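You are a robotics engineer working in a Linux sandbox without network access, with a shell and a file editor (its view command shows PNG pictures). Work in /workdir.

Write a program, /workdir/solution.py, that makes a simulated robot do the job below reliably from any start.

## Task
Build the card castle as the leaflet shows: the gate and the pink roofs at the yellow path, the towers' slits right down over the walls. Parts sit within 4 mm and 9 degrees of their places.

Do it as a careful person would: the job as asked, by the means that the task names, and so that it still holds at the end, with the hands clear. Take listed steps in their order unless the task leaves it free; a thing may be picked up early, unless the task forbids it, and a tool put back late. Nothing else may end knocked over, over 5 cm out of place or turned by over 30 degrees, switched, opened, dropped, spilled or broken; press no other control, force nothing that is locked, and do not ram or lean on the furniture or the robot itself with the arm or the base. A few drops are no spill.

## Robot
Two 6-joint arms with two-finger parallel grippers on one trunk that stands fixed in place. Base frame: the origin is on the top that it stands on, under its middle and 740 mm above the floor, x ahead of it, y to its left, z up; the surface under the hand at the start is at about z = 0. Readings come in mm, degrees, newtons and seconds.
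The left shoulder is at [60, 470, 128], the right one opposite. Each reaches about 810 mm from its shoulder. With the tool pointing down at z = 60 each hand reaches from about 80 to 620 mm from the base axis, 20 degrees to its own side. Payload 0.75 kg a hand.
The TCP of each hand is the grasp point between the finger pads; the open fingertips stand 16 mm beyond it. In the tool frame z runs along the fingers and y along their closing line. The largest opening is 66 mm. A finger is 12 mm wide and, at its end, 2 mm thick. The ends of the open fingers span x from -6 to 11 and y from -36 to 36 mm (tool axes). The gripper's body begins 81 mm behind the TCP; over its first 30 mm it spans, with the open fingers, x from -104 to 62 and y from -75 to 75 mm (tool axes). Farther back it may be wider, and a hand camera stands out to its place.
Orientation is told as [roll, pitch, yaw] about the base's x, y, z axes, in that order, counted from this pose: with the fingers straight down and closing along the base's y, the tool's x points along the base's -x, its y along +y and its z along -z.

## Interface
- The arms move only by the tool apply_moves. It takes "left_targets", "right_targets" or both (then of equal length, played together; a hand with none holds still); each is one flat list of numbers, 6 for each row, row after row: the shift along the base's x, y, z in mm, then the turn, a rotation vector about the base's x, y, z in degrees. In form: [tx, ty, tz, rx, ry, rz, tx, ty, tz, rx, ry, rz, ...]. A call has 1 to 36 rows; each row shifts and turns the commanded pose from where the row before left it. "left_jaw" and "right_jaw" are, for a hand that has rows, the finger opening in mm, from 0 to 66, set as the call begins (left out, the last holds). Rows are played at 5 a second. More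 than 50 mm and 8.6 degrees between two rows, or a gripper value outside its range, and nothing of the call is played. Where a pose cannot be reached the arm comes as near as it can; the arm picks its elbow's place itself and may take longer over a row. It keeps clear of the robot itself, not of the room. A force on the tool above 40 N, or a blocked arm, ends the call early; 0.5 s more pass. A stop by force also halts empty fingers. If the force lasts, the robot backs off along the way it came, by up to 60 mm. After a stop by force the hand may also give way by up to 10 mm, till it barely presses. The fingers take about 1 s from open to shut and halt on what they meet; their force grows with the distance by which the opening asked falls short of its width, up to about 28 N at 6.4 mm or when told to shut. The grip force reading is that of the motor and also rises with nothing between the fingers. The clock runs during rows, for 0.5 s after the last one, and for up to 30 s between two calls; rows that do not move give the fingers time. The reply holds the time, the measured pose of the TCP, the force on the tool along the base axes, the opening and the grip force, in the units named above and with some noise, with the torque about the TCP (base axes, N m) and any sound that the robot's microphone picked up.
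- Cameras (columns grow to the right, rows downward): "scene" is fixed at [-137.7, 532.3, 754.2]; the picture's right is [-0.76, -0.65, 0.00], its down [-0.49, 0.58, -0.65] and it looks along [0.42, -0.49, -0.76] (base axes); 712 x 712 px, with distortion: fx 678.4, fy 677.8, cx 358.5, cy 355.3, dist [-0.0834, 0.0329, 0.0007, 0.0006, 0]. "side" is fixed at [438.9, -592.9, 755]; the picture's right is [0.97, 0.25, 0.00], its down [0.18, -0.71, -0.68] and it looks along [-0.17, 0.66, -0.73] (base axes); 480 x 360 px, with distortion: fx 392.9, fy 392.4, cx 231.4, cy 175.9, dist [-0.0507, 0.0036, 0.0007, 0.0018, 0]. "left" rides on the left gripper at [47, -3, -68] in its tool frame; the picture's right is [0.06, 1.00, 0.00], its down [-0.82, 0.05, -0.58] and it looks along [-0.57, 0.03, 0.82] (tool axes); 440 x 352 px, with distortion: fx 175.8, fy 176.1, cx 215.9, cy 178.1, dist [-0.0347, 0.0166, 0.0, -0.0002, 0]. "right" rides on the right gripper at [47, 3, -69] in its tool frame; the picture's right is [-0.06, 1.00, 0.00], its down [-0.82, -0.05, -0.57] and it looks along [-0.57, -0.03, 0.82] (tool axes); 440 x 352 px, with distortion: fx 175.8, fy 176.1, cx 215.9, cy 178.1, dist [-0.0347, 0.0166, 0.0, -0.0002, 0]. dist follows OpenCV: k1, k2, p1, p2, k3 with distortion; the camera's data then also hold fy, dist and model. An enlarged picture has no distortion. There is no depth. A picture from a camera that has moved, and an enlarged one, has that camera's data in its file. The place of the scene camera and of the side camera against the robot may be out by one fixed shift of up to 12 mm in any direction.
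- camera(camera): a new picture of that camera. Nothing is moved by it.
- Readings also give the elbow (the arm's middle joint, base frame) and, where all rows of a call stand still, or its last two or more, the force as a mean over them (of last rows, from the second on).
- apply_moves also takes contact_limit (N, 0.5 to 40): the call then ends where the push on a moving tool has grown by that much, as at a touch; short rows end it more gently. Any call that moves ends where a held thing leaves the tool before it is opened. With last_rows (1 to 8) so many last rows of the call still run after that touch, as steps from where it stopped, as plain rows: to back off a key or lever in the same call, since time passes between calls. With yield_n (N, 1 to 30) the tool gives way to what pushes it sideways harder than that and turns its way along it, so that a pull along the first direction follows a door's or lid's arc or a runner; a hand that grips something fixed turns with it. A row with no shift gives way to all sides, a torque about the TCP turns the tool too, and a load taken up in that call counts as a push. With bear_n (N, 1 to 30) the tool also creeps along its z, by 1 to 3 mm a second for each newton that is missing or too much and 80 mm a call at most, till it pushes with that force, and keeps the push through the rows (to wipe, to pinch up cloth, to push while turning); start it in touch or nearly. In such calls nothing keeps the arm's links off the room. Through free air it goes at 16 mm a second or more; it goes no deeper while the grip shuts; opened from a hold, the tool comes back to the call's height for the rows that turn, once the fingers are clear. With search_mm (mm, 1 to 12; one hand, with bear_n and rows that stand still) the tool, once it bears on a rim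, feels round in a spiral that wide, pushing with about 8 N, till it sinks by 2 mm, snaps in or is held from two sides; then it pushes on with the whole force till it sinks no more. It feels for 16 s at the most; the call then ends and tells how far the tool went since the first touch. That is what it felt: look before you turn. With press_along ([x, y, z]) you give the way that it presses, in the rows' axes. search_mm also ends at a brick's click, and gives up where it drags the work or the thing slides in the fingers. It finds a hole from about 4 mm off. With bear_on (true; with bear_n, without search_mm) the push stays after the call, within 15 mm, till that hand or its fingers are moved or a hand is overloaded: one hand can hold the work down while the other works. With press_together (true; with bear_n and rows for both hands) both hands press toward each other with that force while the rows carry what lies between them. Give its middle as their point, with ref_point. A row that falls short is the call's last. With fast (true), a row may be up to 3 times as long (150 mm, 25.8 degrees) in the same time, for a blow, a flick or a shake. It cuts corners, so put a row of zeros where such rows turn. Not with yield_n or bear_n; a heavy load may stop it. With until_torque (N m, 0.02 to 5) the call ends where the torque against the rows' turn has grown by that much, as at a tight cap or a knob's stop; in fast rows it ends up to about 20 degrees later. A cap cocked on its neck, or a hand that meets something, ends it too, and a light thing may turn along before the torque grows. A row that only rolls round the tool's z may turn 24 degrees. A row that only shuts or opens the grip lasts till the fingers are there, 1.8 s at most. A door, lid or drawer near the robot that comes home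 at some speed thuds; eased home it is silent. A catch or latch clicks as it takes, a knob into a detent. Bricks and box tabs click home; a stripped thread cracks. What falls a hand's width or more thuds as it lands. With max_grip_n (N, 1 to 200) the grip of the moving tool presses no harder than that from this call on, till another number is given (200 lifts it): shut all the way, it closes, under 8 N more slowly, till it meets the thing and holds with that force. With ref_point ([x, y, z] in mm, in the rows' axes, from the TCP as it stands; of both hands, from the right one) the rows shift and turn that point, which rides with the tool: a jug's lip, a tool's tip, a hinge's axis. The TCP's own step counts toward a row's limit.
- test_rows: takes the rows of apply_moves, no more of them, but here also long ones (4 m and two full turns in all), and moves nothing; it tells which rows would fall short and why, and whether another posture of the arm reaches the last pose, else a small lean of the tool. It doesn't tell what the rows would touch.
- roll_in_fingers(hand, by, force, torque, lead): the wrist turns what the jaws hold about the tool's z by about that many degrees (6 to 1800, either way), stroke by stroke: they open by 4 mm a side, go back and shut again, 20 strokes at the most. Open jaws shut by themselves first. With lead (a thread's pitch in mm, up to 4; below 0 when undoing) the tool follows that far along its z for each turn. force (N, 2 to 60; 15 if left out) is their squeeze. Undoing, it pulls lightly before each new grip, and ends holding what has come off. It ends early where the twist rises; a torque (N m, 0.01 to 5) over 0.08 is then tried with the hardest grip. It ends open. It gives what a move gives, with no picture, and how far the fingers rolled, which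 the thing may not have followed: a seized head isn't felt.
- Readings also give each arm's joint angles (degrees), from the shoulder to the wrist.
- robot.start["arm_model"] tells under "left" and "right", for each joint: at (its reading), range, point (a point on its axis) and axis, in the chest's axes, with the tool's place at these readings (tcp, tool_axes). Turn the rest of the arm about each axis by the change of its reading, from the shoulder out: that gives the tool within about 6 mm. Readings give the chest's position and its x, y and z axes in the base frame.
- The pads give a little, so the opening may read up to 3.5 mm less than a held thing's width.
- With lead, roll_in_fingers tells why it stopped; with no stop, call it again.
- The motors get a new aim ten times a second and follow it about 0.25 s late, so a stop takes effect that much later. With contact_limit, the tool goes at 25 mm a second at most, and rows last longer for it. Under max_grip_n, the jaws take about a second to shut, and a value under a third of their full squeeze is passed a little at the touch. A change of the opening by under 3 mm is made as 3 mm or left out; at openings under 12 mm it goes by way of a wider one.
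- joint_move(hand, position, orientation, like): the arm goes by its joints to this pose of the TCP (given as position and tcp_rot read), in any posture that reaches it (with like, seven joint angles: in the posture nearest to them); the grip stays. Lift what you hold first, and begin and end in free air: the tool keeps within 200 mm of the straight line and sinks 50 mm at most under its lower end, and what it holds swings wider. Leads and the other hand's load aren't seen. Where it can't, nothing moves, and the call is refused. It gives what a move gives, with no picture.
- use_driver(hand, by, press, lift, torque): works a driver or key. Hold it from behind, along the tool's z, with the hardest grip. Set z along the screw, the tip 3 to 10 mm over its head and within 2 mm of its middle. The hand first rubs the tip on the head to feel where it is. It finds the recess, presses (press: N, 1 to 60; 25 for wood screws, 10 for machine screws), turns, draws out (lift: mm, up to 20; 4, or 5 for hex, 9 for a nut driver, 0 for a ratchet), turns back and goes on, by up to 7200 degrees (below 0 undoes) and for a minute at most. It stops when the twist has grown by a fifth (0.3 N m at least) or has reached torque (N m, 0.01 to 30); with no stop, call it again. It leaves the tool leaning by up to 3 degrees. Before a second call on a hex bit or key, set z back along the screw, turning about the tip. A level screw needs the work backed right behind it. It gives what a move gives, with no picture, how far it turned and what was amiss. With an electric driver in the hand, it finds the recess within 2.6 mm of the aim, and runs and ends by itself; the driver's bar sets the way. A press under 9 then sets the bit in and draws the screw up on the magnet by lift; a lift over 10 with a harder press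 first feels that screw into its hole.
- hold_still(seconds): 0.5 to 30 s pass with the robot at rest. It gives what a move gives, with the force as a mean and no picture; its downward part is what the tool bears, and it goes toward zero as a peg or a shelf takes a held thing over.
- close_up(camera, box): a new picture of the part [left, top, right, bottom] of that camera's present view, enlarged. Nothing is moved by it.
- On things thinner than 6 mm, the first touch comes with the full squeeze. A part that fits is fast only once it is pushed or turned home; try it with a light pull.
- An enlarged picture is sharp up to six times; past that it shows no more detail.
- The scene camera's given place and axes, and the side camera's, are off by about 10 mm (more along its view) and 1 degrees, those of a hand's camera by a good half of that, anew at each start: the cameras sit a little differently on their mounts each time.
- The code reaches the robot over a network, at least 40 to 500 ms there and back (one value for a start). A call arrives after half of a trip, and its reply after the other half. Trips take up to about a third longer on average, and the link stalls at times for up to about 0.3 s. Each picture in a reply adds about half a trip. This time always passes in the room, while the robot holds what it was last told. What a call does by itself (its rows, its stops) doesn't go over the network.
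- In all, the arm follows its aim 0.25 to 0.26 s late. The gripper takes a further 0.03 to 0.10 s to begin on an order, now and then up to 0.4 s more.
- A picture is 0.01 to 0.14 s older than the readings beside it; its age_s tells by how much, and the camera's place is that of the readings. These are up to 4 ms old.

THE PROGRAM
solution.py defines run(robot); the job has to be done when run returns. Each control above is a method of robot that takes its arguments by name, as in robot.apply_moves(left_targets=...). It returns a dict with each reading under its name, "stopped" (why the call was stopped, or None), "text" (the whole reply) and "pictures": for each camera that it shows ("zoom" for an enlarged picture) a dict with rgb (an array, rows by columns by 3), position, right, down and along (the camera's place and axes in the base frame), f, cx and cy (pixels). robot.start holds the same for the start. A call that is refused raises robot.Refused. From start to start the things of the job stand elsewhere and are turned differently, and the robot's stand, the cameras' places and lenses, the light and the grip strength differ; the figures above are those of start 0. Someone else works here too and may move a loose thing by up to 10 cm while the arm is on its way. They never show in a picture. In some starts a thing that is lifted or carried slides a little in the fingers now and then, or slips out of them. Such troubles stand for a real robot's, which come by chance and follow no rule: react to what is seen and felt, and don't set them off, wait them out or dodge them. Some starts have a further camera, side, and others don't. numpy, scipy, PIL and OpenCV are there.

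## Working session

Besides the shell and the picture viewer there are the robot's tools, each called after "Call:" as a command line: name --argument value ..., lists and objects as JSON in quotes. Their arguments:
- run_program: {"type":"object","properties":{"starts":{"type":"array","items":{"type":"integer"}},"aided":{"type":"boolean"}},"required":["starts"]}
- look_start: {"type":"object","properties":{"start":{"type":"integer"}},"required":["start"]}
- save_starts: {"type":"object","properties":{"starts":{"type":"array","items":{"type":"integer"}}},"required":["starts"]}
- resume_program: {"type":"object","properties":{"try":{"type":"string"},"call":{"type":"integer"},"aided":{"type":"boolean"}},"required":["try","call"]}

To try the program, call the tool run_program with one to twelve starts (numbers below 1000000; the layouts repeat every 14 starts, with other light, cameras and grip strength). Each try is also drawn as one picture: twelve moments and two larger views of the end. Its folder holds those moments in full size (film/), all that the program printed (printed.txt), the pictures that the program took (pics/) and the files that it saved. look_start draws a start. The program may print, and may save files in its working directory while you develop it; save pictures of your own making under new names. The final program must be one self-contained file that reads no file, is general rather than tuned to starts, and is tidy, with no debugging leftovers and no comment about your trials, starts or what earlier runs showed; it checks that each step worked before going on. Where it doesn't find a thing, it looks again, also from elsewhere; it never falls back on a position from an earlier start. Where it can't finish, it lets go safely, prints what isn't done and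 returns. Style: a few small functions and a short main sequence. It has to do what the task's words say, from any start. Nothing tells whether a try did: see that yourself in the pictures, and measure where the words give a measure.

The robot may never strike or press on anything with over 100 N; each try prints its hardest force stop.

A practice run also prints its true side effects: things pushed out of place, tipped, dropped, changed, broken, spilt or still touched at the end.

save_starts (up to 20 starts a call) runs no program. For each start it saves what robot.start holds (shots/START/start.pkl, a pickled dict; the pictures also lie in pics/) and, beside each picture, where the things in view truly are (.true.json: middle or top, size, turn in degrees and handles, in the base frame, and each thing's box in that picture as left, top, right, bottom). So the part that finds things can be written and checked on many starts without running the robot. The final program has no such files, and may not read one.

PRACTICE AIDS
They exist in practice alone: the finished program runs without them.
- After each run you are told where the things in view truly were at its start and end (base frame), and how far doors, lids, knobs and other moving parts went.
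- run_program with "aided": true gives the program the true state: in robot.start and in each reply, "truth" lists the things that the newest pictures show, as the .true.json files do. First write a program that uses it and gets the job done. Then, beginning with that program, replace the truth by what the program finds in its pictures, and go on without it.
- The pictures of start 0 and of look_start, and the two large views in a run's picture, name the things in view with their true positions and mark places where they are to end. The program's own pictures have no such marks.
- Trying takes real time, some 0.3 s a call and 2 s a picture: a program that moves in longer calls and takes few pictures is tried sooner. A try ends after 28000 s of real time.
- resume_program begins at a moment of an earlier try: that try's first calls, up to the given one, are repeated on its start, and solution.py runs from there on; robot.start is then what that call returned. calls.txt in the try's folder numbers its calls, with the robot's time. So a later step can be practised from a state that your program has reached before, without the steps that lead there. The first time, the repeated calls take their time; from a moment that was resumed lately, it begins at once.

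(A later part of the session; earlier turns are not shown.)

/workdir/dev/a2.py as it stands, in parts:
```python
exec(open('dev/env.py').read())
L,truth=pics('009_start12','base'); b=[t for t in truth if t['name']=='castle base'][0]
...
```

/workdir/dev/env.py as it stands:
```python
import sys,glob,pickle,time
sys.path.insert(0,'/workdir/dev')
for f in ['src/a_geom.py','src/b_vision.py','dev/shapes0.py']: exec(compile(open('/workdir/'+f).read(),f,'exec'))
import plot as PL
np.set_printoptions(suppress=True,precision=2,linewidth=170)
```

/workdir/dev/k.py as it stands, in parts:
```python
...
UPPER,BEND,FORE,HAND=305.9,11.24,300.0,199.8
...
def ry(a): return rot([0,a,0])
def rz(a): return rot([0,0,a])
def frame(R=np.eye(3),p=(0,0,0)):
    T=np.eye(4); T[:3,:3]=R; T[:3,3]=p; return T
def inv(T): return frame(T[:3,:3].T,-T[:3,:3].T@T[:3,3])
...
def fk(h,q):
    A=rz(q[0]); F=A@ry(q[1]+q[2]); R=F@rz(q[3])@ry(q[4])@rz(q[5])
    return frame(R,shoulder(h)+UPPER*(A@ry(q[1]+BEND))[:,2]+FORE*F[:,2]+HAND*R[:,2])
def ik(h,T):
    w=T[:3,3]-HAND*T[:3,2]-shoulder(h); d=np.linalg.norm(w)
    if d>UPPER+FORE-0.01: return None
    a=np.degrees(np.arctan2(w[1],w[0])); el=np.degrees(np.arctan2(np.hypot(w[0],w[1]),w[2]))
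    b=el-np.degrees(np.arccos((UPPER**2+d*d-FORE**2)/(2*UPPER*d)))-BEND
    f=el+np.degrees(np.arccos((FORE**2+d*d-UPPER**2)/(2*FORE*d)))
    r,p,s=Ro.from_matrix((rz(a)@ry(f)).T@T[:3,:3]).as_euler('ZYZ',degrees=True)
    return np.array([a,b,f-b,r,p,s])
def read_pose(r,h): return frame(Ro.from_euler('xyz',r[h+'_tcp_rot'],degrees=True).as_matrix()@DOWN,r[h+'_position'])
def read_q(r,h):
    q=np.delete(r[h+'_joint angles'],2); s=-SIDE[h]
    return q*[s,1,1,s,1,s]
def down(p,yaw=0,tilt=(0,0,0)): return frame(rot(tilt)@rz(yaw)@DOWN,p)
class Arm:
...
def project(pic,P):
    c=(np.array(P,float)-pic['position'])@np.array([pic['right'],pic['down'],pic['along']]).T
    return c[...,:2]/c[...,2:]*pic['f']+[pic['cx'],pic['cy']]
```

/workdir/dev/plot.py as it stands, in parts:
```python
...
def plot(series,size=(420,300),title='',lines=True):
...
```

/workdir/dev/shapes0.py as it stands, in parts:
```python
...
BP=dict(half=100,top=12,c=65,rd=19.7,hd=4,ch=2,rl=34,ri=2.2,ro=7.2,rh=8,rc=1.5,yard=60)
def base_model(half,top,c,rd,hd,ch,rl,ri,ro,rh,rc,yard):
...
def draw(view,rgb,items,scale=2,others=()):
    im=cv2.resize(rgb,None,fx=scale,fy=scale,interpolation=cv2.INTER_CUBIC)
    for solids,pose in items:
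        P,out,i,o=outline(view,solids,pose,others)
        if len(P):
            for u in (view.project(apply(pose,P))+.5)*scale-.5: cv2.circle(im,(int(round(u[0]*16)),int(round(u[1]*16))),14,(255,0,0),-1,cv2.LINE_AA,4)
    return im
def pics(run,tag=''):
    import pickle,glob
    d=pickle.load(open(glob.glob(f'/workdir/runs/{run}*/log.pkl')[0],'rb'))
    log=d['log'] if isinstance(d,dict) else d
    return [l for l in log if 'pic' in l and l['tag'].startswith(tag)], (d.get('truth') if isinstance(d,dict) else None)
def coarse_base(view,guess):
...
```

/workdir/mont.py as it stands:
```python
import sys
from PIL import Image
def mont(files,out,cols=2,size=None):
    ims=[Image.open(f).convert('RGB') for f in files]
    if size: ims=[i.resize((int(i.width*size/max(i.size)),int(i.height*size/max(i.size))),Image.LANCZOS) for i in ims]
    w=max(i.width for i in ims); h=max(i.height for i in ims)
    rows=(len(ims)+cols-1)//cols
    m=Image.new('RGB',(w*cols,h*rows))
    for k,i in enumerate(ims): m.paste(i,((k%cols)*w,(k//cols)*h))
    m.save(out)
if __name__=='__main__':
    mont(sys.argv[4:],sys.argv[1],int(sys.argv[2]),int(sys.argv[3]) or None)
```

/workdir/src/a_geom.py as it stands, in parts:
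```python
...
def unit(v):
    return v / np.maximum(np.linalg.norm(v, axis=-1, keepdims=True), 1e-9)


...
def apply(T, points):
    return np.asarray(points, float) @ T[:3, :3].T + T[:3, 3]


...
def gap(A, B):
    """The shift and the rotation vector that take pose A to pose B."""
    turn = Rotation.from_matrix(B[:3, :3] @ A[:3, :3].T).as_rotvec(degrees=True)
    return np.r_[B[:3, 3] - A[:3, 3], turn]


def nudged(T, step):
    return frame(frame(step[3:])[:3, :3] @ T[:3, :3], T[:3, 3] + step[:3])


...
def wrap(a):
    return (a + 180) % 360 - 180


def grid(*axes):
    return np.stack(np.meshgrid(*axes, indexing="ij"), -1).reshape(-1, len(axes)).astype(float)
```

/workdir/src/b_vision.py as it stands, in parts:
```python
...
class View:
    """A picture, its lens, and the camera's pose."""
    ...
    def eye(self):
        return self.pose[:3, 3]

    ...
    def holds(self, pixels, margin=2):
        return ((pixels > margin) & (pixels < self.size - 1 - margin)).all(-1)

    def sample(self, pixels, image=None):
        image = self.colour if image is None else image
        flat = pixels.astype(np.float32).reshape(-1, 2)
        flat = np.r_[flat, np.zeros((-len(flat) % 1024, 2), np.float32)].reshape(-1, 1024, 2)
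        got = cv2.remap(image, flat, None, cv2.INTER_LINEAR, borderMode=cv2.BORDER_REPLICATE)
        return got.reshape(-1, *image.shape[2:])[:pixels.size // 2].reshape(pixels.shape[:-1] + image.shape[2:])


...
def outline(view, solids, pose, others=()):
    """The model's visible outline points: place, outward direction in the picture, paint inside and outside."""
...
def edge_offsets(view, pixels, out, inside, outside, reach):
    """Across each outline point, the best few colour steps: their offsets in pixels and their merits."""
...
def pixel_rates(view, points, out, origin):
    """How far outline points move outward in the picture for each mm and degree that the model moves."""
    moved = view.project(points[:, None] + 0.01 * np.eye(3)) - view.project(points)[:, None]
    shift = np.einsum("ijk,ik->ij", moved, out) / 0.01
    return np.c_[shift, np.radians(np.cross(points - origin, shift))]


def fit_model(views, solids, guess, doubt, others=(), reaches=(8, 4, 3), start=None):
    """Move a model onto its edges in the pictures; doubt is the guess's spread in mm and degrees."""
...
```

View /tmp/a.png

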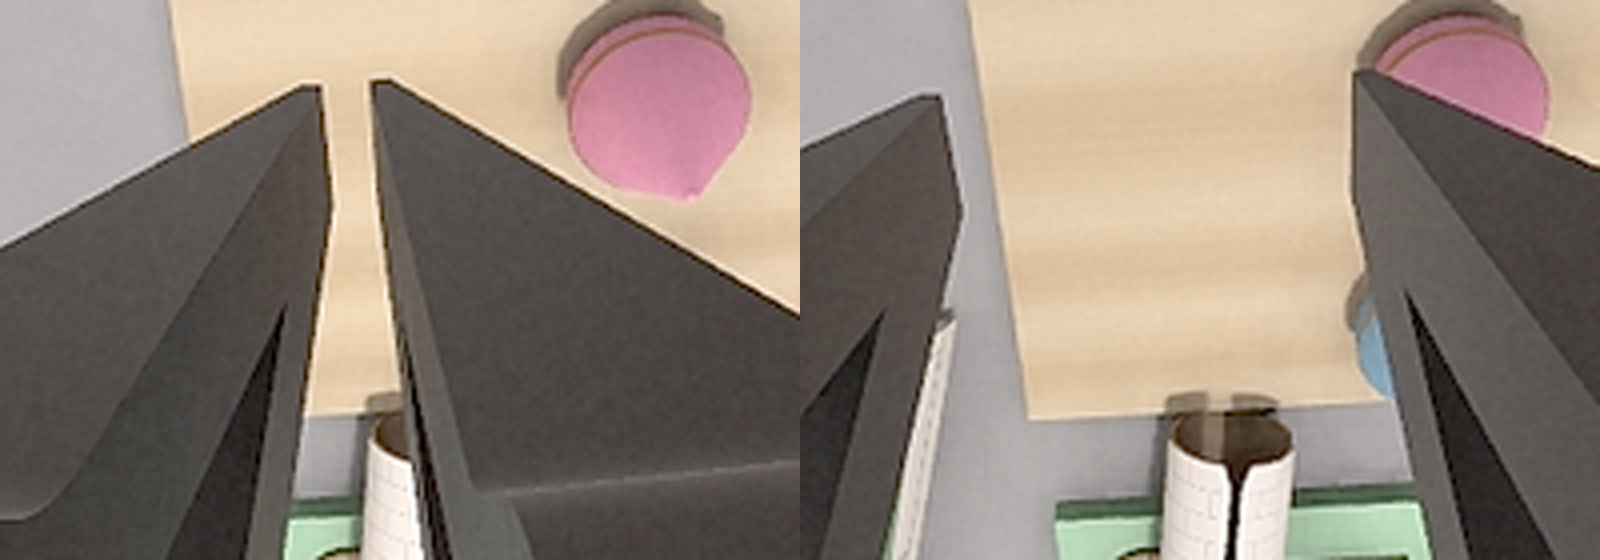

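```bash
cd /workdir && cat > dev/f1.py <<'E'
exec(open('dev/env.py').read())
exec(open('dev/k.py').read().split('def down')[0].replace('def frame','def _f').replace('def inv','def _i'))
def edges(p,w):
    xa,xb,y0,t,dx1,dy1,dx4,dy4=p; E=[]
    for s in(-1,1):
        m=np.array([1,s,1]); A=np.array([xa,w/2+y0,16]); B=np.array([xb,w/2+y0,16]); O=A+[0,t,0]
        for a,b,n in((O+1.5*np.array([dx1,dy1,-1]),O+26*np.array([dx1,dy1,-1]),16),(A+(B-A)*.12,A+(B-A)*.88,8),(B+2*np.array([dx4,dy4,-1]),B+34*np.array([dx4,dy4,-1]),16),(A+[0,t*.45,0],A+[0,t*.55,0],2)):
            E.append((np.linspace(a,b,n)*m,np.tile(unit(b-a)*m,(n,1))))
    return np.concatenate([e[0] for e in E]),np.concatenate([e[1] for e in E])
cams=[]
for s in(1,2,10,12):
    L,_=pics(f'009_start{s}/','fingers') if 0 else pics(f'009_start{s}','fingers')
    import pickle
    d=pickle.load(open(f'runs/009_start{s}/log.pkl','rb')); L=[l for l in d['log'] if l.get('tag','').startswith('fingers')]
    for h in('left','right'):
        vs=[]
        for l in L:
            if l['hand']==h:
                v=View(l['pic']); v.pose=inv(read_pose(l['read'],h))@v.pose; v.w=float(l['tag'][7:]); v.w=l['read'][h+'_gripper_width']; v.rgb=l['pic']['rgb']; v.grey=cv2.GaussianBlur(v.rgb.astype(np.float32).mean(2),(0,0),.6); vs.append(v)
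        cams.append(vs)
print(cams[0][0].pose,cams[1][0].pose)
p=np.array([8,-4,0,1.3,.25,.45,-.3,.03]); M=np.zeros((8,6))
def pix(v,p,m):
    P,D=edges(p,v.w); T=frame(m[3:],m[:3]); u=v.project(apply(T,P)); d=unit(v.project(apply(T,P+.1*D))-u)
    n=d[:,::-1]*[1,-1]; c=np.repeat(v.project(apply(T,[[2,-v.w/2-6,-5],[2,v.w/2+6,-5]])),len(P)//2,0)
    return u,n*np.sign(((u-c)*n).sum(1))[:,None]
for k,vs in enumerate(cams):
    best=max(((sum(np.clip(v.sample(u+6*n,v.colour[...,0])-v.sample(u-6*n,v.colour[...,0]),-1,1).sum() for v in vs for u,n in[pix(v,p,np.r_[d,0,0,0])]),tuple(d)) for d in grid(*[np.arange(-8,8.1,2)]*3)))
    M[k,:3]=best[1]
for reach in(20,12,6,4,3):
    obs=[]
    for k,vs in enumerate(cams):
        for v in vs:
            u,n=pix(v,p,M[k]); st=np.arange(-reach,reach+.1,.25); ln=u[:,None]+st[None,:,None]*n[:,None]
            g=v.sample(ln+.7*n[:,None],v.grey)-v.sample(ln-.7*n[:,None],v.grey); g*=v.sample(ln-3*n[:,None],v.grey)<70
            obs.append((k,v,u+st[g.argmax(1)][:,None]*n,n,(g.max(1)>12)&v.holds(u,8)))
    def res(x):
        p,M=x[:8],x[8:].reshape(-1,6)
        return np.concatenate([(((pix(v,p,M[k])[0]-o)*n).sum(1)*ok) for k,v,o,n,ok in obs]+[(M/[9,9,9,.7,.7,.7]).ravel()])
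    r=least_squares(res,np.r_[p,M.ravel()],loss='cauchy',f_scale=max(.5,reach/5),max_nfev=15); p,M=r.x[:8],r.x[8:].reshape(-1,6)
    print(reach,p.round(3).tolist(),np.median(np.abs(r.fun[r.fun!=0])))
print(M,M.mean(0))
ims=[]
for k in(0,3,7):
  for v in cams[k]:
    im=v.rgb.copy()
    for u in pix(v,p,M[k])[0]: cv2.circle(im,tuple(np.round(u).astype(int)),1,(255,0,0),-1)
    ims.append(im)
PL.grid(ims,3,'/tmp/a.png')
E
python3 dev/f1.py
```

```text
[[  0.06  -0.82  -0.57  46.84]
 [  1.     0.05   0.03  -2.56]
 [ -0.    -0.57   0.82 -68.54]
 [  0.     0.     0.     1.  ]] [[ -0.06  -0.82  -0.57  47.32]
 [  1.    -0.05  -0.04   3.45]
 [  0.    -0.57   0.82 -68.39]
 [  0.     0.     0.     1.  ]]
20 [6.616, -3.117, -0.063, 1.803, 0.178, 0.487, -0.383, 0.106] 0.34178357684611993
12 [6.6, -3.467, -0.101, 1.579, 0.188, 0.471, -0.361, 0.101] 0.29168506518723736
6 [6.406, -3.68, -0.079, 1.575, 0.193, 0.459, -0.358, 0.1] 0.2571238857349648
4 [6.194, -3.878, -0.079, 1.558, 0.194, 0.457, -0.358, 0.1] 0.24883695408726123
3 [5.984, -4.083, -0.079, 1.56, 0.194, 0.457, -0.357, 0.1] 0.24720507012251344
[[-3.38  8.79 -5.85  0.13  0.37  0.25]
 [-0.1  -2.43  5.41  0.11  0.08  0.93]
 [ 0.58 -0.08  0.7  -0.21  0.05  0.13]
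 [-0.89  3.02  8.4  -0.05 -0.12 -0.27]
 [-0.68  4.58 -2.66 -0.64 -0.53  0.17]
 [ 7.4   3.26  0.29  0.4  -0.05 -0.31]
 [ 4.26  1.44 -4.36 -0.06 -0.27  0.05]
 [-1.83 -3.65  4.91 -0.2   0.3   0.08]] [ 0.67  1.87  0.86 -0.07 -0.02  0.13]
```

View /tmp/a.png

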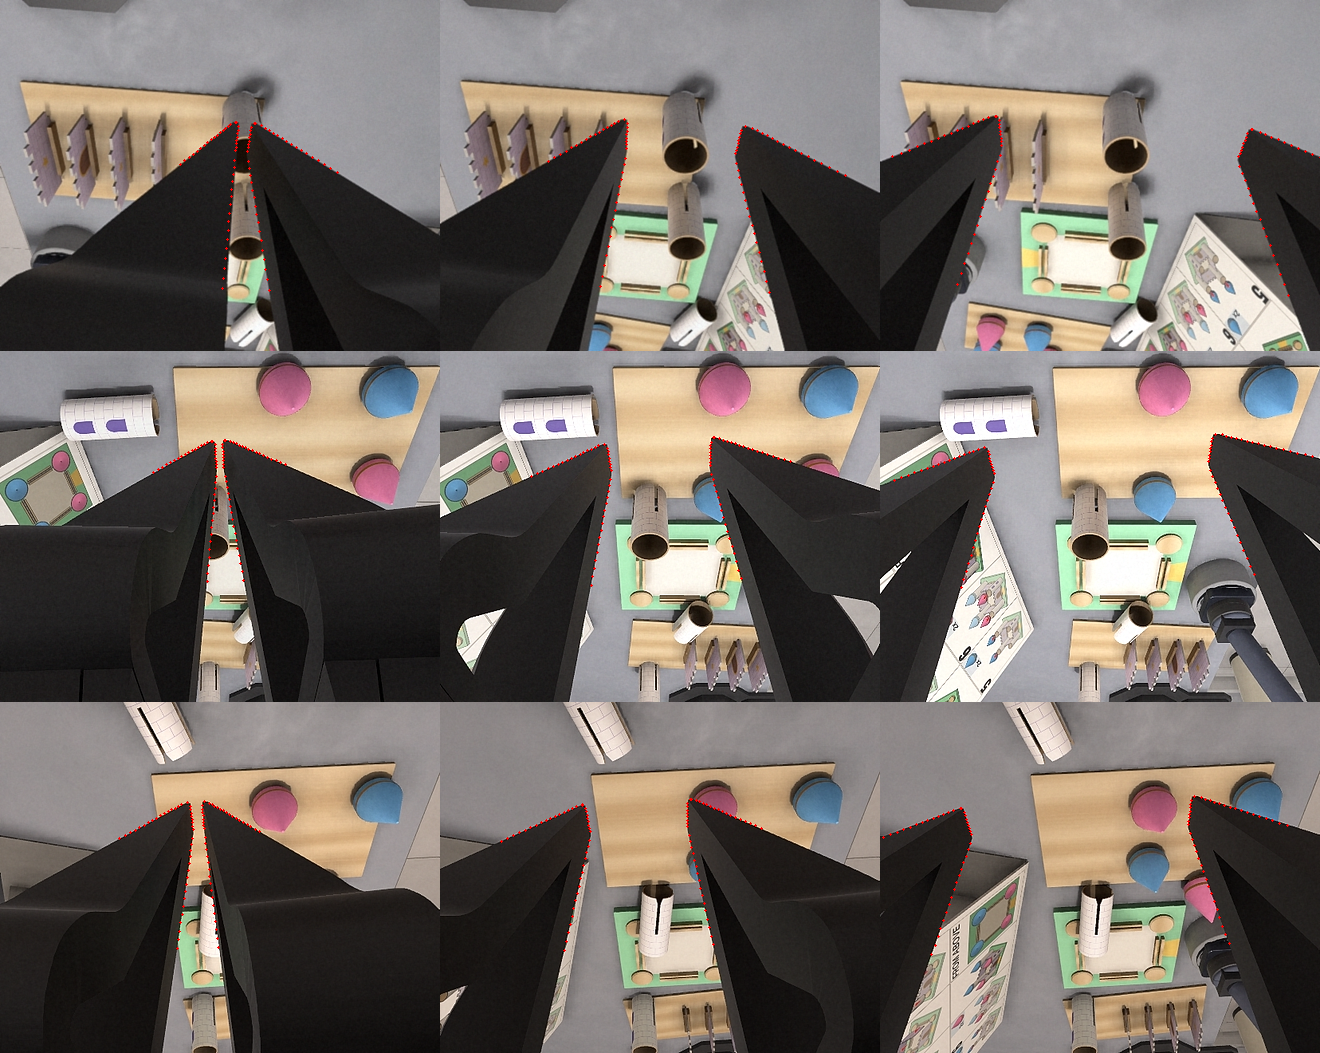

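```bash
cd /workdir && cat > dev/pf.py <<'E'
from scipy.spatial import cKDTree
def fit_params(fn,P,free,items,reach=3,its=3,doubt=(30,30,30,8,8,8)):
    """items: list of [view,pose]"""
    P=dict(P)
    for it in range(its):
        S=fn(**P); alts=[]
        for k in free:
            e=np.concatenate([s.edges for s in fn(**{**P,k:P[k]+.01})]); alts.append((cKDTree(e[:,0]),e))
        H=np.eye(len(free))*1.; g=np.zeros(len(free)); rr=[]
        for item in items:
            v,pose=item[:2]; oth=item[2] if len(item)>2 else ()
            item[1]=pose=fit_model([v],S,pose,doubt,oth,reaches=(reach,reach)).pose
            pts,out,i,o=outline(v,S,pose,oth); W=apply(pose,pts); px=v.project(W)
            off,mer=edge_offsets(v,px,out,i,o,reach); w=mer/(1+(off/.7)**2)**2; b=np.arange(len(w)),w.argmax(1); off,w=off[b],w[b]
            Jp=pixel_rates(v,W,out,pose[:3,3]); J=[]
            for tree,e in alts:
                k=tree.query(pts)[1]; d=e[k,0]-pts; d-=e[k,1]*(d*e[k,1]).sum(1)[:,None]; d[np.linalg.norm(d,axis=1)>.04]=0
                J.append(((d/.01)@pose[:3,:3].T*Jp[:,:3]).sum(1))
            J=np.array(J).T; A=Jp.T@(Jp*w[:,None])+np.diag(1/np.square(doubt,dtype=float)); B=Jp.T@(J*w[:,None])
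            H+=J.T@(J*w[:,None])-B.T@np.linalg.solve(A,B); g+=J.T@(w*off)-B.T@np.linalg.solve(A,Jp.T@(w*off)); rr+=list(off[w>.2])
        d=np.linalg.solve(H,g)
        for k,x in zip(free,d): P[k]=round(P[k]+float(x),3)
        print({k:P[k] for k in free},'med',np.median(np.abs(rr)).round(3),len(rr))
    return P
def log_of(run):
    d=pickle.load(open(f'/workdir/runs/{run}/log.pkl','rb'))
    return (d['log'],d.get('truth')) if isinstance(d,dict) else (d,None)
E
cat > dev/b1.py <<'E'
exec(open('dev/env.py').read()); exec(open('dev/pf.py').read())
items=[]; S=base_model(**BP); out=[]
for s in(1,2,10,12):
    L,truth=log_of(f'009_start{s}'); b=[t for t in truth if t['name']=='castle base'][0]; B=frame(b['yaw']*Z,[*b['centre'][:2],0])
    for l in L:
        if l.get('tag')=='base':
            v=View(l['pic']); f=fit_model([v],S,coarse_base(v,B),[30,30,30,8,8,8],reaches=(14,10,6,4,3))
            out.append(round(f.share,2))
            if f.share>.55: items.append([v,f.pose])
print(out)
fit_params(base_model,BP,['top','c','rd','hd','ch','rl','ri','ro','rh','yard'],items,its=4)
L,truth=log_of('006_start3'); B=frame(-92*Z,[201,-26,0]); items=[]
L=[l for l in L if 'pic' in l]
for k in(0,2,4):
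    v=View(L[k]['pic']); f=fit_model([v],S,coarse_base(v,B) if k<4 else f.pose,[30,30,30,8,8,8],reaches=(24,14,10,6,4,3)); print(f.share)
    items.append([v,f.pose])
    if k<4:
        z=View(L[k+1]['pic']); g=fit_model([z],S,f.pose,[1,1,1,.3,.3,.3],reaches=(14,10,6,4,3)); print(g.share); cv2.imwrite(f'/tmp/z{k}.png',draw(z,L[k+1]['pic']['rgb'],[(S,g.pose)])[...,::-1])
E
python3 dev/b1.py; python3 mont.py /tmp/a.png 2 800 /tmp/z0.png /tmp/z2.png
```

```text
[np.float64(0.83), np.float64(0.74), np.float64(0.82), np.float64(0.86), np.float64(0.85), np.float64(0.84), np.float64(0.91), np.float64(0.85), np.float64(0.82), np.float64(0.78), np.float64(0.84), np.float64(0.86), np.float64(0.92), np.float64(0.82), np.float64(0.9), np.float64(0.83), np.float64(0.83), np.float64(0.7), np.float64(0.77), np.float64(0.75), np.float64(0.84), np.float64(0.79), np.float64(0.82), np.float64(0.83), np.float64(0.82), np.float64(0.82), np.float64(0.85), np.float64(0.84), np.float64(0.88), np.float64(0.79), np.float64(0.85), np.float64(0.79), np.float64(0.79), np.float64(0.8), np.float64(0.78), np.float64(0.83), np.float64(0.83), np.float64(0.82), np.float64(0.88), np.float64(0.79), np.float64(0.76), np.float64(0.61), np.float64(0.72), np.float64(0.8), np.float64(0.84), np.float64(0.77), np.float64(0.85), np.float64(0.78), np.float64(0.76), np.float64(0.75), np.float64(0.78), np.float64(0.8), np.float64(0.82), np.float64(0.8), np.float64(0.83), np.float64(0.77), np.float64(0.76), np.float64(0.72), np.float64(0.71), np.float64(0.79), np.float64(0.85), np.float64(0.81), np.float64(0.82), np.float64(0.79)]
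{'top': 12.045, 'c': 65.209, 'rd': 19.695, 'hd': 3.881, 'ch': 2.605, 'rl': 34.12, 'ri': 2.259, 'ro': 7.139, 'rh': 8.356, 'yard': 60.17} med 0.186 28467
{'top': 11.963, 'c': 65.274, 'rd': 19.696, 'hd': 3.841, 'ch': 2.762, 'rl': 34.167, 'ri': 2.303, 'ro': 7.095, 'rh': 8.486, 'yard': 60.211} med 0.135 28678
{'top': 11.905, 'c': 65.295, 'rd': 19.698, 'hd': 3.822, 'ch': 2.791, 'rl': 34.187, 'ri': 2.338, 'ro': 7.07, 'rh': 8.537, 'yard': 60.217} med 0.127 28636
{'top': 11.873, 'c': 65.302, 'rd': 19.703, 'hd': 3.809, 'ch': 2.805, 'rl': 34.2, 'ri': 2.363, 'ro': 7.059, 'rh': 8.556, 'yard': 60.21} med 0.125 28605
0.9195402298850575
0.7105263157894737
0.742998352553542
0.6622807017543859
0.7377049180327869
```

View /tmp/a.png

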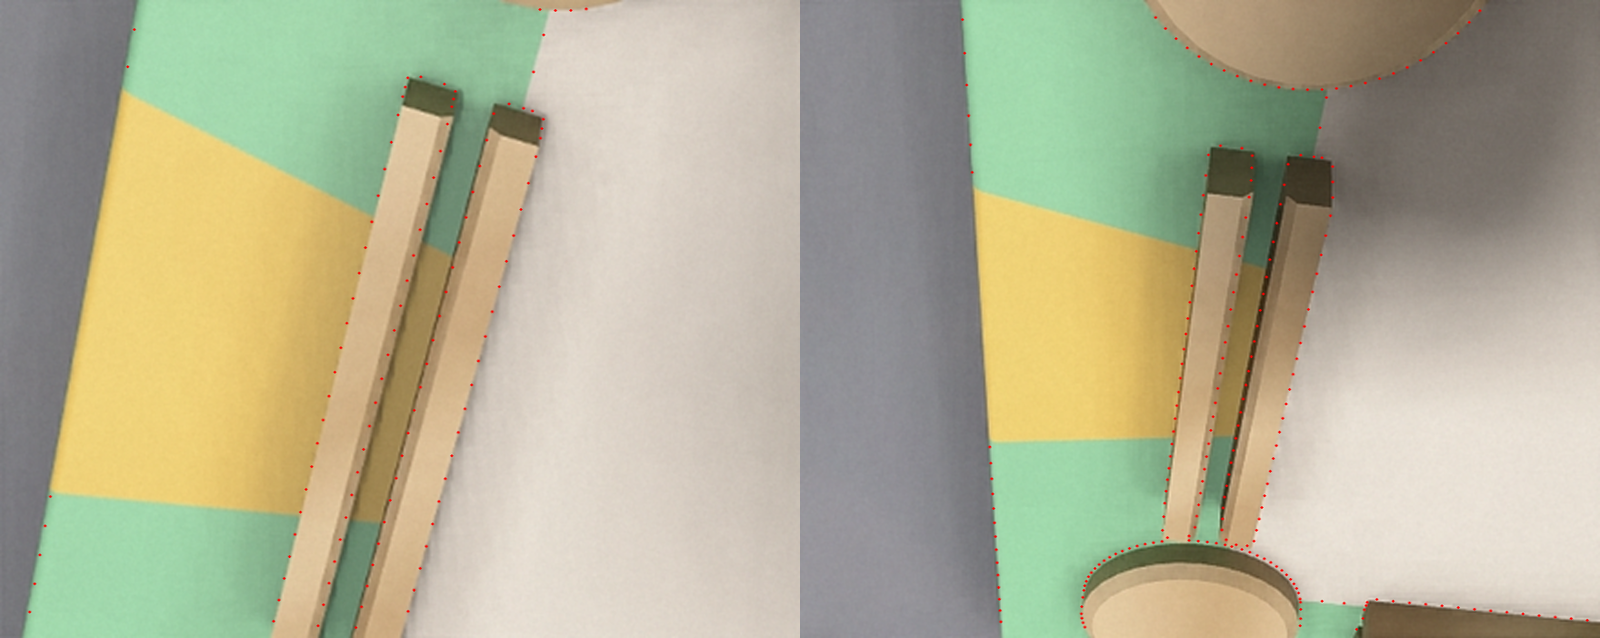

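```bash
cd /workdir && sed -i 's/^BP=.*/BP=dict(half=99.6,top=12,c=65,rd=19.6,hd=3.7,ch=2.5,rl=34,ri=2.3,ro=7.05,rh=8.2,rc=1.3,yard=60)/' dev/shapes0.py && cat > dev/b2.py <<'E'
exec(open('dev/env.py').read()); exec(open('dev/pf.py').read())
exec(open('dev/k.py').read().split('def down')[0].replace('def frame','def _f').replace('def inv','def _i'))
M=np.array([[-3.38,8.79,-5.85,0.13,0.37,0.25],[-0.1,-2.43,5.41,0.11,0.08,0.93],[0.58,-0.08,0.7,-0.21,0.05,0.13],[-0.89,3.02,8.4,-0.05,-0.12,-0.27],[-0.68,4.58,-2.66,-0.64,-0.53,0.17],[7.4,3.26,0.29,0.4,-0.05,-0.31],[4.26,1.44,-4.36,-0.06,-0.27,0.05],[-1.83,-3.65,4.91,-0.2,0.3,0.08]]); M[:,0]-=2.5
S=base_model(**BP); D=[]
for i,s in enumerate((1,2,10,12)):
    L,truth=log_of(f'009_start{s}'); b=[t for t in truth if t['name']=='castle base'][0]; B=frame(b['yaw']*Z,[*b['centre'][:2],0])
    for l in L:
        if l.get('tag') in('base','survey'):
            v=View(l['pic']); f=fit_model([v],S,coarse_base(v,B),[30,30,30,8,8,8],reaches=(14,10,6,4,3,3))
            if f.share<.55 or f.count<150: continue
            h=l['hand']; m=M[2*i+(h=='right')]; T=read_pose(l['read'],h); Tt=B@inv(f.pose)@T@frame(m[3:],m[:3])
            q=ik(h,T); D.append(dict(s=s,h=h,T=T,q=q,Tt=Tt,fit=f.pose,firm=f.firmness,m=m,B=B,tag=l['tag']))
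            if s in(2,12): print(s,h[0],l['tag'][0],q.round(),wrap(ik(h,Tt)-q),gap(T,Tt).round(1))
pickle.dump(D,open('/tmp/D.pkl','wb'))
E
python3 dev/b2.py
```

```text
2 l s [-24. -34. 106.  -1. 108.  65.] [-3.51  0.14  0.16  5.77 -0.69  2.2 ] [ 6.3  6.7 -0.5  4.8 -2.7 -4. ]
2 l s [-55. -17.  94.   5. 111.  37.] [-2.55  1.26 -1.16  5.71  0.07  3.3 ] [10.3 -1.3  2.8  3.4 -3.9 -4.5]
2 l s [-66.   2.  76.   4. 111.  26.] [-2.67  2.22 -2.99  6.02  1.35  3.4 ] [ 6.7 -7.1  3.6  3.  -4.5 -4.6]
2 l s [-50. -25. 108.  -1.  98. 130.] [-3.45  1.04 -0.84  5.8  -0.15  2.37] [ 8.6 -0.5  0.9  3.6 -4.4 -5.1]
2 l s [-66.  -1.  85.  -1.  97. 114.] [-2.04  1.25 -0.88  5.3  -0.49  3.79] [ 8.2 -4.5 -2.6  2.1 -4.8 -5.3]Traceback (most recent call last):
  File "/workdir/dev/b2.py", line 13, in <module>
    if s in(2,12): print(s,h[0],l['tag'][0],q.round(),wrap(ik(h,Tt)-q),gap(T,Tt).round(1))
                                            ^^^^^^^
AttributeError: 'NoneType' object has no attribute 'round'
```

```bash
cd /workdir && sed -i 's/q=ik(h,T); D/q=ik(h,T); q=read_q(l["read"],h) if q is None else q; D/; s/if s in(2,12): print.*/pass/' dev/b2.py && python3 dev/b2.py && cat > dev/b3.py <<'E'
exec(open('dev/env.py').read()); exec(open('dev/pf.py').read())
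exec(open('dev/k.py').read().split('def down')[0].replace('def frame','def _f').replace('def inv','def _i'))
D=pickle.load(open('/tmp/D.pkl','rb'))
def torques(q):
    A=rz(q[0]); F=A@ry(q[1]+q[2]); G=F@rz(q[3]); R=G@ry(q[4])@rz(q[5])
    e=UPPER*(A@ry(q[1]+BEND))[:,2]; w=e+FORE*F[:,2]; hand=w+120*R[:,2]+15*R[:,0]
    ms=[(e*.65,.8),(e+(w-e)*.55,.75),(hand,.85)]
    tq=lambda ms,at,ax: sum(np.cross(p-at,[0,0,-m*9.81e-3])@ax for p,m in ms)
    return np.array([0,tq(ms,0,A[:,1]),tq(ms[1:],e,A[:,1]),tq(ms[2:],w,F[:,2]),tq(ms[2:],w,G[:,1]),tq(ms[2:],w,R[:,2])])
for mode in('offs','offs+k','offs+k+b'):
  print(mode)
  for s in(1,2,10,12):
    for h in('left','right'):
        d=[x for x in D if x['s']==s and x['h']==h]; tq=[torques(x['q']) for x in d]
        def res(x,raw=False):
            out=[]
            for e,t in zip(d,tq):
                dq=x[:6]+('k' in mode)*x[6:12]*t+('b' in mode)*x[12:18]*np.tanh(t/.05)
                true=fk(h,e['q']+dq)@inv(fk(h,e['q']))@e['T']
                Bfit=e['T']@frame(e['m'][3:],e['m'][:3])@frame(x[21:24],x[18:21])@inv(true)@nudged(e['B'],np.r_[x[24:26],0,0,0,x[26]])
                g=gap(e['fit'],Bfit); C=np.linalg.inv(e['firm']/4)+np.diag([.3,.3,.3,.1,.1,.1])**2
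                out.append(gap(e['Tt'],true) if raw==2 else g if raw else np.linalg.cholesky(np.linalg.inv(C)).T@g)
            return np.array(out) if raw else np.r_[np.concatenate(out),x/np.r_[[3]*6,[.5,.5,.5,1,1,1],[.5]*6,[.7]*3,[.4]*3,.4,.4,.3]]
        r=least_squares(res,np.zeros(27),loss='soft_l1'); x=r.x
        print(s,h[0],len(d),round(r.cost),'off',x[:6].round(1),'k',x[7:12].round(2) if 'k' in mode else '','b',x[13:18].round(1) if 'b' in mode else '','m',x[18:24].round(1),'rms',res(x,1).std(0).round(1))
E
python3 dev/b3.py
```

```text
offs
1 l 13 13 off [ 0.1  0.4 -0.7  0.6  1.7 -0.1] k  b  m [-0.1 -0.3 -0.  -0.1 -0.1  0. ] rms [0.4 1.9 1.1 0.6 0.1 0.1]
1 r 13 5 off [-0.7  0.1 -0.5  0.9  1.8 -3. ] k  b  m [-0.2 -0.6  0.4 -0.1  0.1  0. ] rms [0.3 0.5 0.5 0.3 0.2 0.1]
2 l 13 18 off [-1.9  0.3 -0.   5.4 -0.7  3.9] k  b  m [ 0.6 -1.  -0.2  0.  -0.2 -0. ] rms [0.6 0.5 0.9 0.3 0.1 0.1]
2 r 13 15 off [-0.2 -0.6 -0.2  2.5 -1.  -4.1] k  b  m [-0.6 -1.1  1.1  0.1  0.1  0. ] rms [0.2 0.6 0.9 0.2 0.2 0.1]
10 l 13 12 off [ 0.3  0.1  0.3 -2.1 -1.4  0.4] k  b  m [-0.4 -0.2  0.3  0.3  0.2 -0. ] rms [0.3 0.4 0.4 0.3 0.2 0.1]
10 r 13 11 off [-0.3  0.1  0.2 -1.8  1.  -3.3] k  b  m [ 0.2 -0.   0.1 -0.2 -0.2  0. ] rms [0.3 0.6 0.8 0.3 0.2 0.1]
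12 l 13 9 off [ 0.8 -0.1  0.3 -2.6 -0.3 -0.9] k  b  m [-0.7 -0.9  0.4  0.3  0.2  0. ] rms [0.3 0.8 0.6 0.3 0.2 0.1]
12 r 13 6 off [-1.3 -0.2  0.   2.1  1.4 -1.4] k  b  m [-0.9 -1.   0.7  0.  -0.1  0. ] rms [0.3 0.6 0.5 0.1 0.2 0.1]
offs+k
1 l 13 12 off [ 0.1  0.6 -0.2  0.6  1.7 -0.1] k [-0.02 -0.15 -0.03  0.09  0.02] b  m [-0.1 -0.2  0.1 -0.1 -0.   0. ] rms [0.4 1.8 1.3 0.6 0.1 0.1]
1 r 13 4 off [-0.8  0.1 -0.6  0.9  1.9 -3. ] k [-0.01 -0.    0.04  0.18  0.01] b  m [-0.2 -0.6  0.2 -0.1  0.1  0. ] rms [0.3 0.5 0.5 0.3 0.2 0.1]
2 l 13 12 off [-1.9  1.2 -0.5  5.4 -0.5  4. ] k [-0.07 -0.01 -0.16  0.23  0.01] b  m [ 0.4 -0.7  0.1  0.2 -0.1 -0. ] rms [0.5 0.7 0.8 0.3 0.2 0.1]
2 r 13 13 off [-0.2 -1.   0.4  2.6 -1.  -4.1] k [ 0.03 -0.11  0.3   0.18  0.  ] b  m [-0.6 -0.9  0.3  0.2 -0.   0. ] rms [0.2 0.8 0.8 0.3 0.2 0.1]
10 l 13 9 off [ 0.2 -0.4  0.3 -2.  -1.5  0.3] k [ 0.04  0.09  0.27 -0.15 -0.03] b  m [-0.3 -0.5 -0.1  0.2  0.1 -0. ] rms [0.3 0.4 0.4 0.3 0.1 0.1]
10 r 13 8 off [-0.3  0.8 -0.4 -1.8  1.2 -3.4] k [-0.05  0.04 -0.14  0.26  0.01] b  m [ 0.1 -0.3  0.2 -0.3 -0.1  0. ] rms [0.3 0.6 0.7 0.3 0.3 0.1]
12 l 13 7 off [ 0.8 -0.6 -0.3 -2.6 -0.3 -0.9] k [ 0.04  0.2   0.17 -0.06 -0.  ] b  m [-0.5 -1.1  0.   0.2  0.1  0. ] rms [0.3 0.7 0.7 0.3 0.2 0.1]
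12 r 13 5 off [-1.3 -0.4  0.   2.1  1.5 -1.4] k [0.03 0.01 0.05 0.19 0.03] b  m [-0.7 -0.9  0.3  0.1 -0.2  0. ] rms [0.3 0.6 0.5 0.1 0.2 0. ]
offs+k+b
1 l 13 12 off [ 0.1  0.6 -0.2  0.6  1.7 -0.2] k [-0.02 -0.15 -0.17  0.09  0.01] b [ 0. -0.  0.  0.  0.] m [-0.1 -0.2  0.1 -0.1 -0.   0. ] rms [0.4 1.8 1.3 0.6 0.1 0.1]
1 r 13 4 off [-0.8  0.2 -0.7  0.9  1.9 -3. ] k [-0.01  0.01  0.05  0.25  0.  ] b [ 0. -0. -0. -0.  0.] m [-0.2 -0.6  0.3 -0.1  0.1  0. ] rms [0.3 0.5 0.5 0.3 0.2 0.1]
2 l 13 11 off [-2.   1.1 -0.6  5.5 -0.5  4. ] k [-0.07  0.02 -0.52  0.19  0.  ] b [ 0.  -0.   0.1  0.   0. ] m [ 0.4 -0.7  0.1  0.1 -0.1 -0. ] rms [0.5 0.7 0.8 0.3 0.2 0.1]
2 r 13 12 off [-0.3 -1.   0.9  2.6 -1.  -4. ] k [ 0.03 -0.24  0.33 -0.2  -0.  ] b [-0.   0.  -0.   0.1 -0. ] m [-0.5 -1.1  0.2  0.2 -0.   0. ] rms [0.4 0.8 0.8 0.2 0.2 0.1]
10 l 13 8 off [ 0.2 -0.4  0.3 -2.  -1.5  0.3] k [ 0.04  0.07  0.03 -0.14 -0.02] b [-0.   0.   0.1  0.  -0.1] m [-0.3 -0.4 -0.1  0.2  0.1 -0. ] rms [0.3 0.4 0.4 0.3 0.1 0.1]
10 r 13 7 off [-0.3  0.8 -0.7 -1.8  1.2 -3.5] k [-0.05  0.13 -0.01  0.63  0.01] b [ 0.  -0.  -0.1 -0.1  0. ] m [ 0.  -0.2  0.2 -0.3 -0.1  0. ] rms [0.2 0.7 0.7 0.4 0.3 0.1]
12 l 13 6 off [ 0.8 -0.6  0.  -2.5 -0.3 -0.9] k [ 0.04  0.11 -0.01 -0.34 -0.  ] b [-0.   0.   0.1  0.1 -0. ] m [-0.4 -0.9 -0.1  0.3  0.1  0. ] rms [0.2 0.7 0.6 0.3 0.2 0.1]
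12 r 13 5 off [-1.3 -0.4 -0.1  2.1  1.5 -1.4] k [0.02 0.03 0.08 0.35 0.02] b [-0.  -0.  -0.  -0.   0.1] m [-0.7 -0.8  0.3  0.1 -0.2  0. ] rms [0.2 0.6 0.5 0.2 0.2 0. ]
```

```bash
cd /workdir && cat dev/e2.py | head -30; python3 - <<'E'
exec(open('dev/env.py').read()); exec(open('dev/pf.py').read())
exec(open('dev/k.py').read().split('def down')[0].replace('def frame','def _f').replace('def inv','def _i'))
L,_=log_of('005_start3'); L=[l for l in L if l['kind']=='move']
print(len(L),set(l['hand'] for l in L))
qc=np.array([ik(l['hand'],l['cmd']) for l in L]); qr=np.array([ik(l['hand'],read_pose(l['read'],l['hand'])) for l in L])
n=np.arange(len(L))
PL.grid([PL.plot([(n[3:],qc[3:,j]),(n[3:],qr[3:,j])],(800,330),f'j{j}') for j in range(6)],2,'/tmp/a.png')
E
```

```text
def run(robot):
    log=[]; L,R=Arm(robot,'left',log),Arm(robot,'right',log)
    def zoom(A,tag,P,mm):
        pic=A.snap(tag+'_full'); uv=project(pic,P); d=np.linalg.norm(np.array(P)-pic['position']); w=mm/d*176/2*1.15
        A.snap(tag,[max(0,uv[0]-w*1.25),max(0,uv[1]-w),min(439,uv[0]+w*1.25),min(351,uv[1]+w)])
    R.go(down([280,-470,300]))
    L.go(down([250,300,300]))
    L.go(down([140,40,200],-92))
    L.go(down([136,20,60],-92)); zoom(L,'rail',[136,5,18],60)
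    L.go(down([136,45,55],-92,(-25,0,0))); zoom(L,'rail',[136,5,18],70)
    L.go(down([200,0,160],-90))
    L.go(down([160,-40,60],-90,(-15,0,0))); zoom(L,'roof',[152,-215,35],110)
    zoom(L,'tower',[248,-195,50],150)
    L.go(down([200,0,160],-90))
    L.go(down([200,100,220],-90))
    L.go(down([200,210,200],-183))
    L.go(down([190,212,110],-183,(0,25,0))); zoom(L,'wall',[134,214,38],130)
    L.go(down([190,210,200],-183))
    L.go(down([134,214,150],-93)); 
    L.go(down([134,250,100],-93,(-20,0,0))); zoom(L,'wall_end',[134,255,38],80)
    L.go(down([134,214,200],-93)); 
    L.go(down([100,214,170],-183)); zoom(L,'gate',[44,218,38],130)
    L.go(down([70,214,170],-93));
    L.go(down([10,214,170],-3)); zoom(L,'gate',[44,218,38],130)
    L.go(down([250,300,300]))
    R.go(down([200,-300,200],90))
    R.go(down([150,-100,200],90))
    R.go(down([180,-60,200],-80))
    R.go(down([170,-90,50],-80,(-25,0,0))); zoom(R,'roof',[152,-215,35],110)
    pickle.dump(log,open('log.pkl','wb'))
518 {'right', 'left'}
```

View /tmp/a.png

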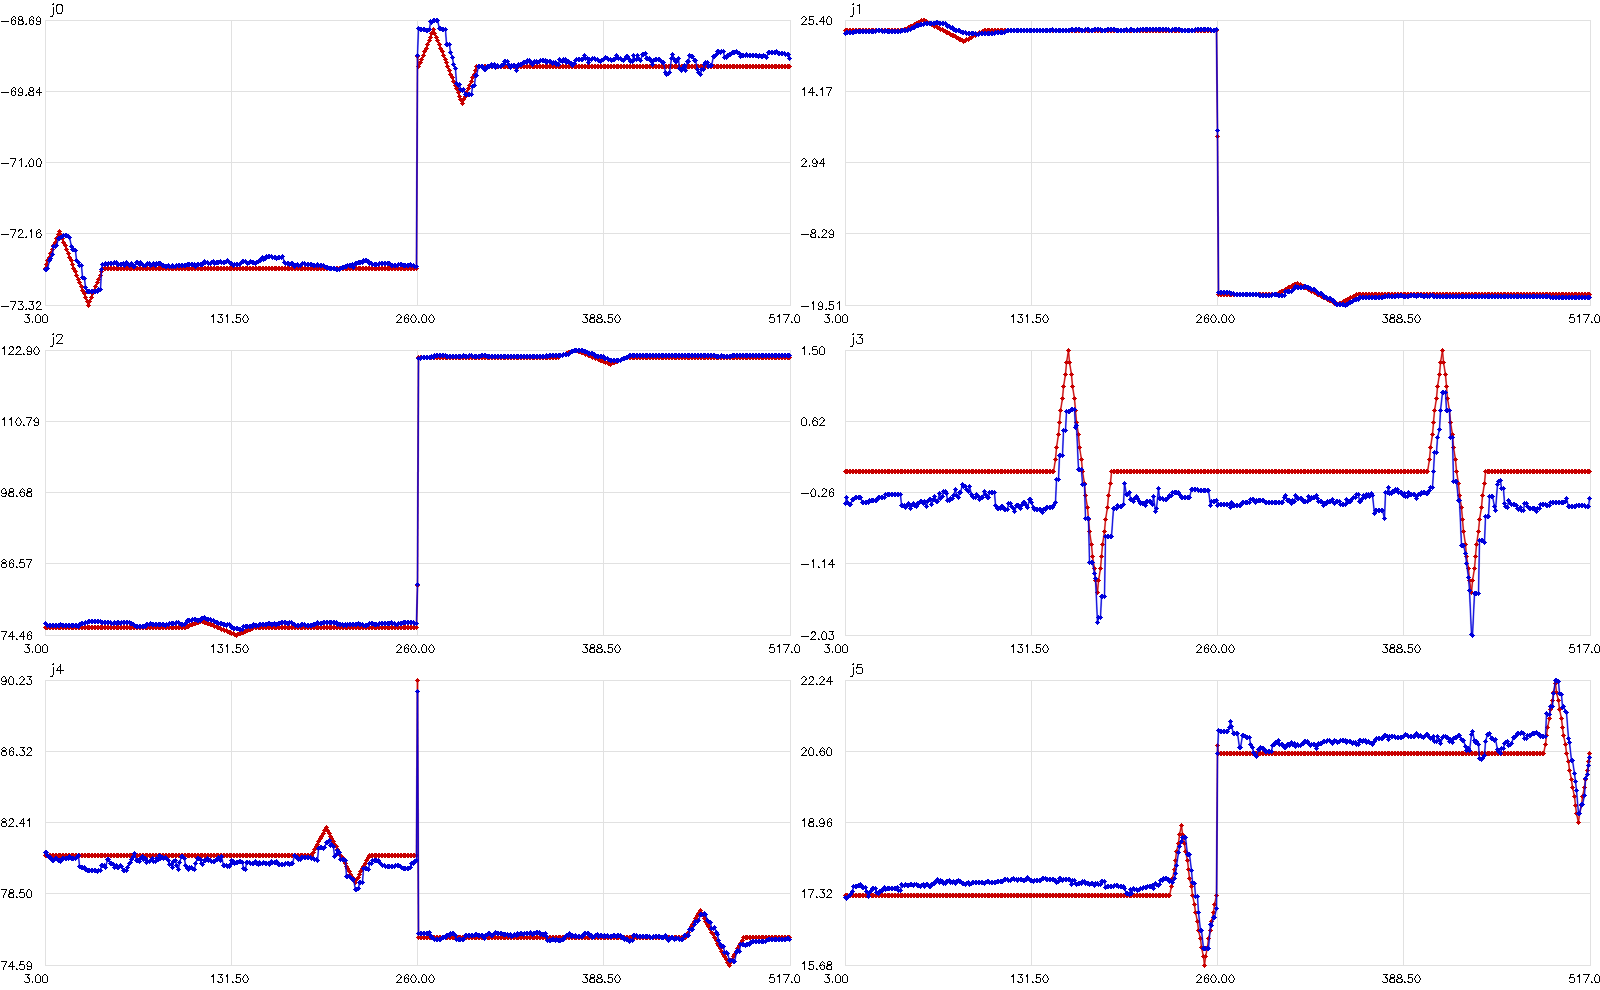

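```bash
cd /workdir && python3 - <<'E'
exec(open('dev/env.py').read()); exec(open('dev/pf.py').read())
exec(open('dev/k.py').read().split('def down')[0].replace('def frame','def _f').replace('def inv','def _i'))
L,_=log_of('005_start3'); L=[l for l in L if l['kind']=='move']
qc=np.array([ik(l['hand'],l['cmd']) for l in L]); qr=np.array([ik(l['hand'],read_pose(l['read'],l['hand'])) for l in L])
qj=np.array([read_q(l['read'],l['hand']) for l in L])
g=np.array([gap(l['cmd'],read_pose(l['read'],l['hand'])) for l in L])
n=np.arange(len(L)); s=slice(3,259)
PL.grid([PL.plot([(n[s],(qr-qc)[s,j]),(n[s],(qj-qc)[s,j])],(800,250),f'j{j} read-cmd') for j in range(6)]+[PL.plot([(n[s],g[s,j]) for j in range(3)],(800,250),'xyz')]+[PL.plot([(n[s],g[s,j]) for j in range(3,6)],(800,250),'rot')],2,'/tmp/a.png')
print(L[100]['read']['text'][:600]); print([l['read']['time'] for l in L[100:104]])
E
```

```text
time: 93.3
left_position: [199.0, 21.1, 129.5]
left_tcp_rot: [-0.2, -0.3, -90.2]
left_force: [-0.2, -1.7, 2.4]
left_moment: [0.15, 0.07, 0.03]
left_gripper_width: 66.0
left_grip_force: 0.1
left_joint angles: [72.7, 23.3, 0.0, 76.4, 0.3, 80.1, -17.6]
left_elbow: [112.1, 304.0, 379.8]
right_position: [279.2, -471.6, 300.5]
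right_tcp_rot: [0.4, 0.0, -0.2]
right_force: [0.0, -0.3, 0.0]
right_moment: [0.01, -0.01, 0.0]
right_gripper_width: 66.0
right_grip_force: 0.0
right_joint angles: [-0.7, -24.7, 0.0, 100.3, 0.4, 104.5, -0.5]
right_elbow: [-11.1, -469.0, 424.9]
left joints allow a turn about the
[93.3, 94.2, 95.0, 95.9]
```

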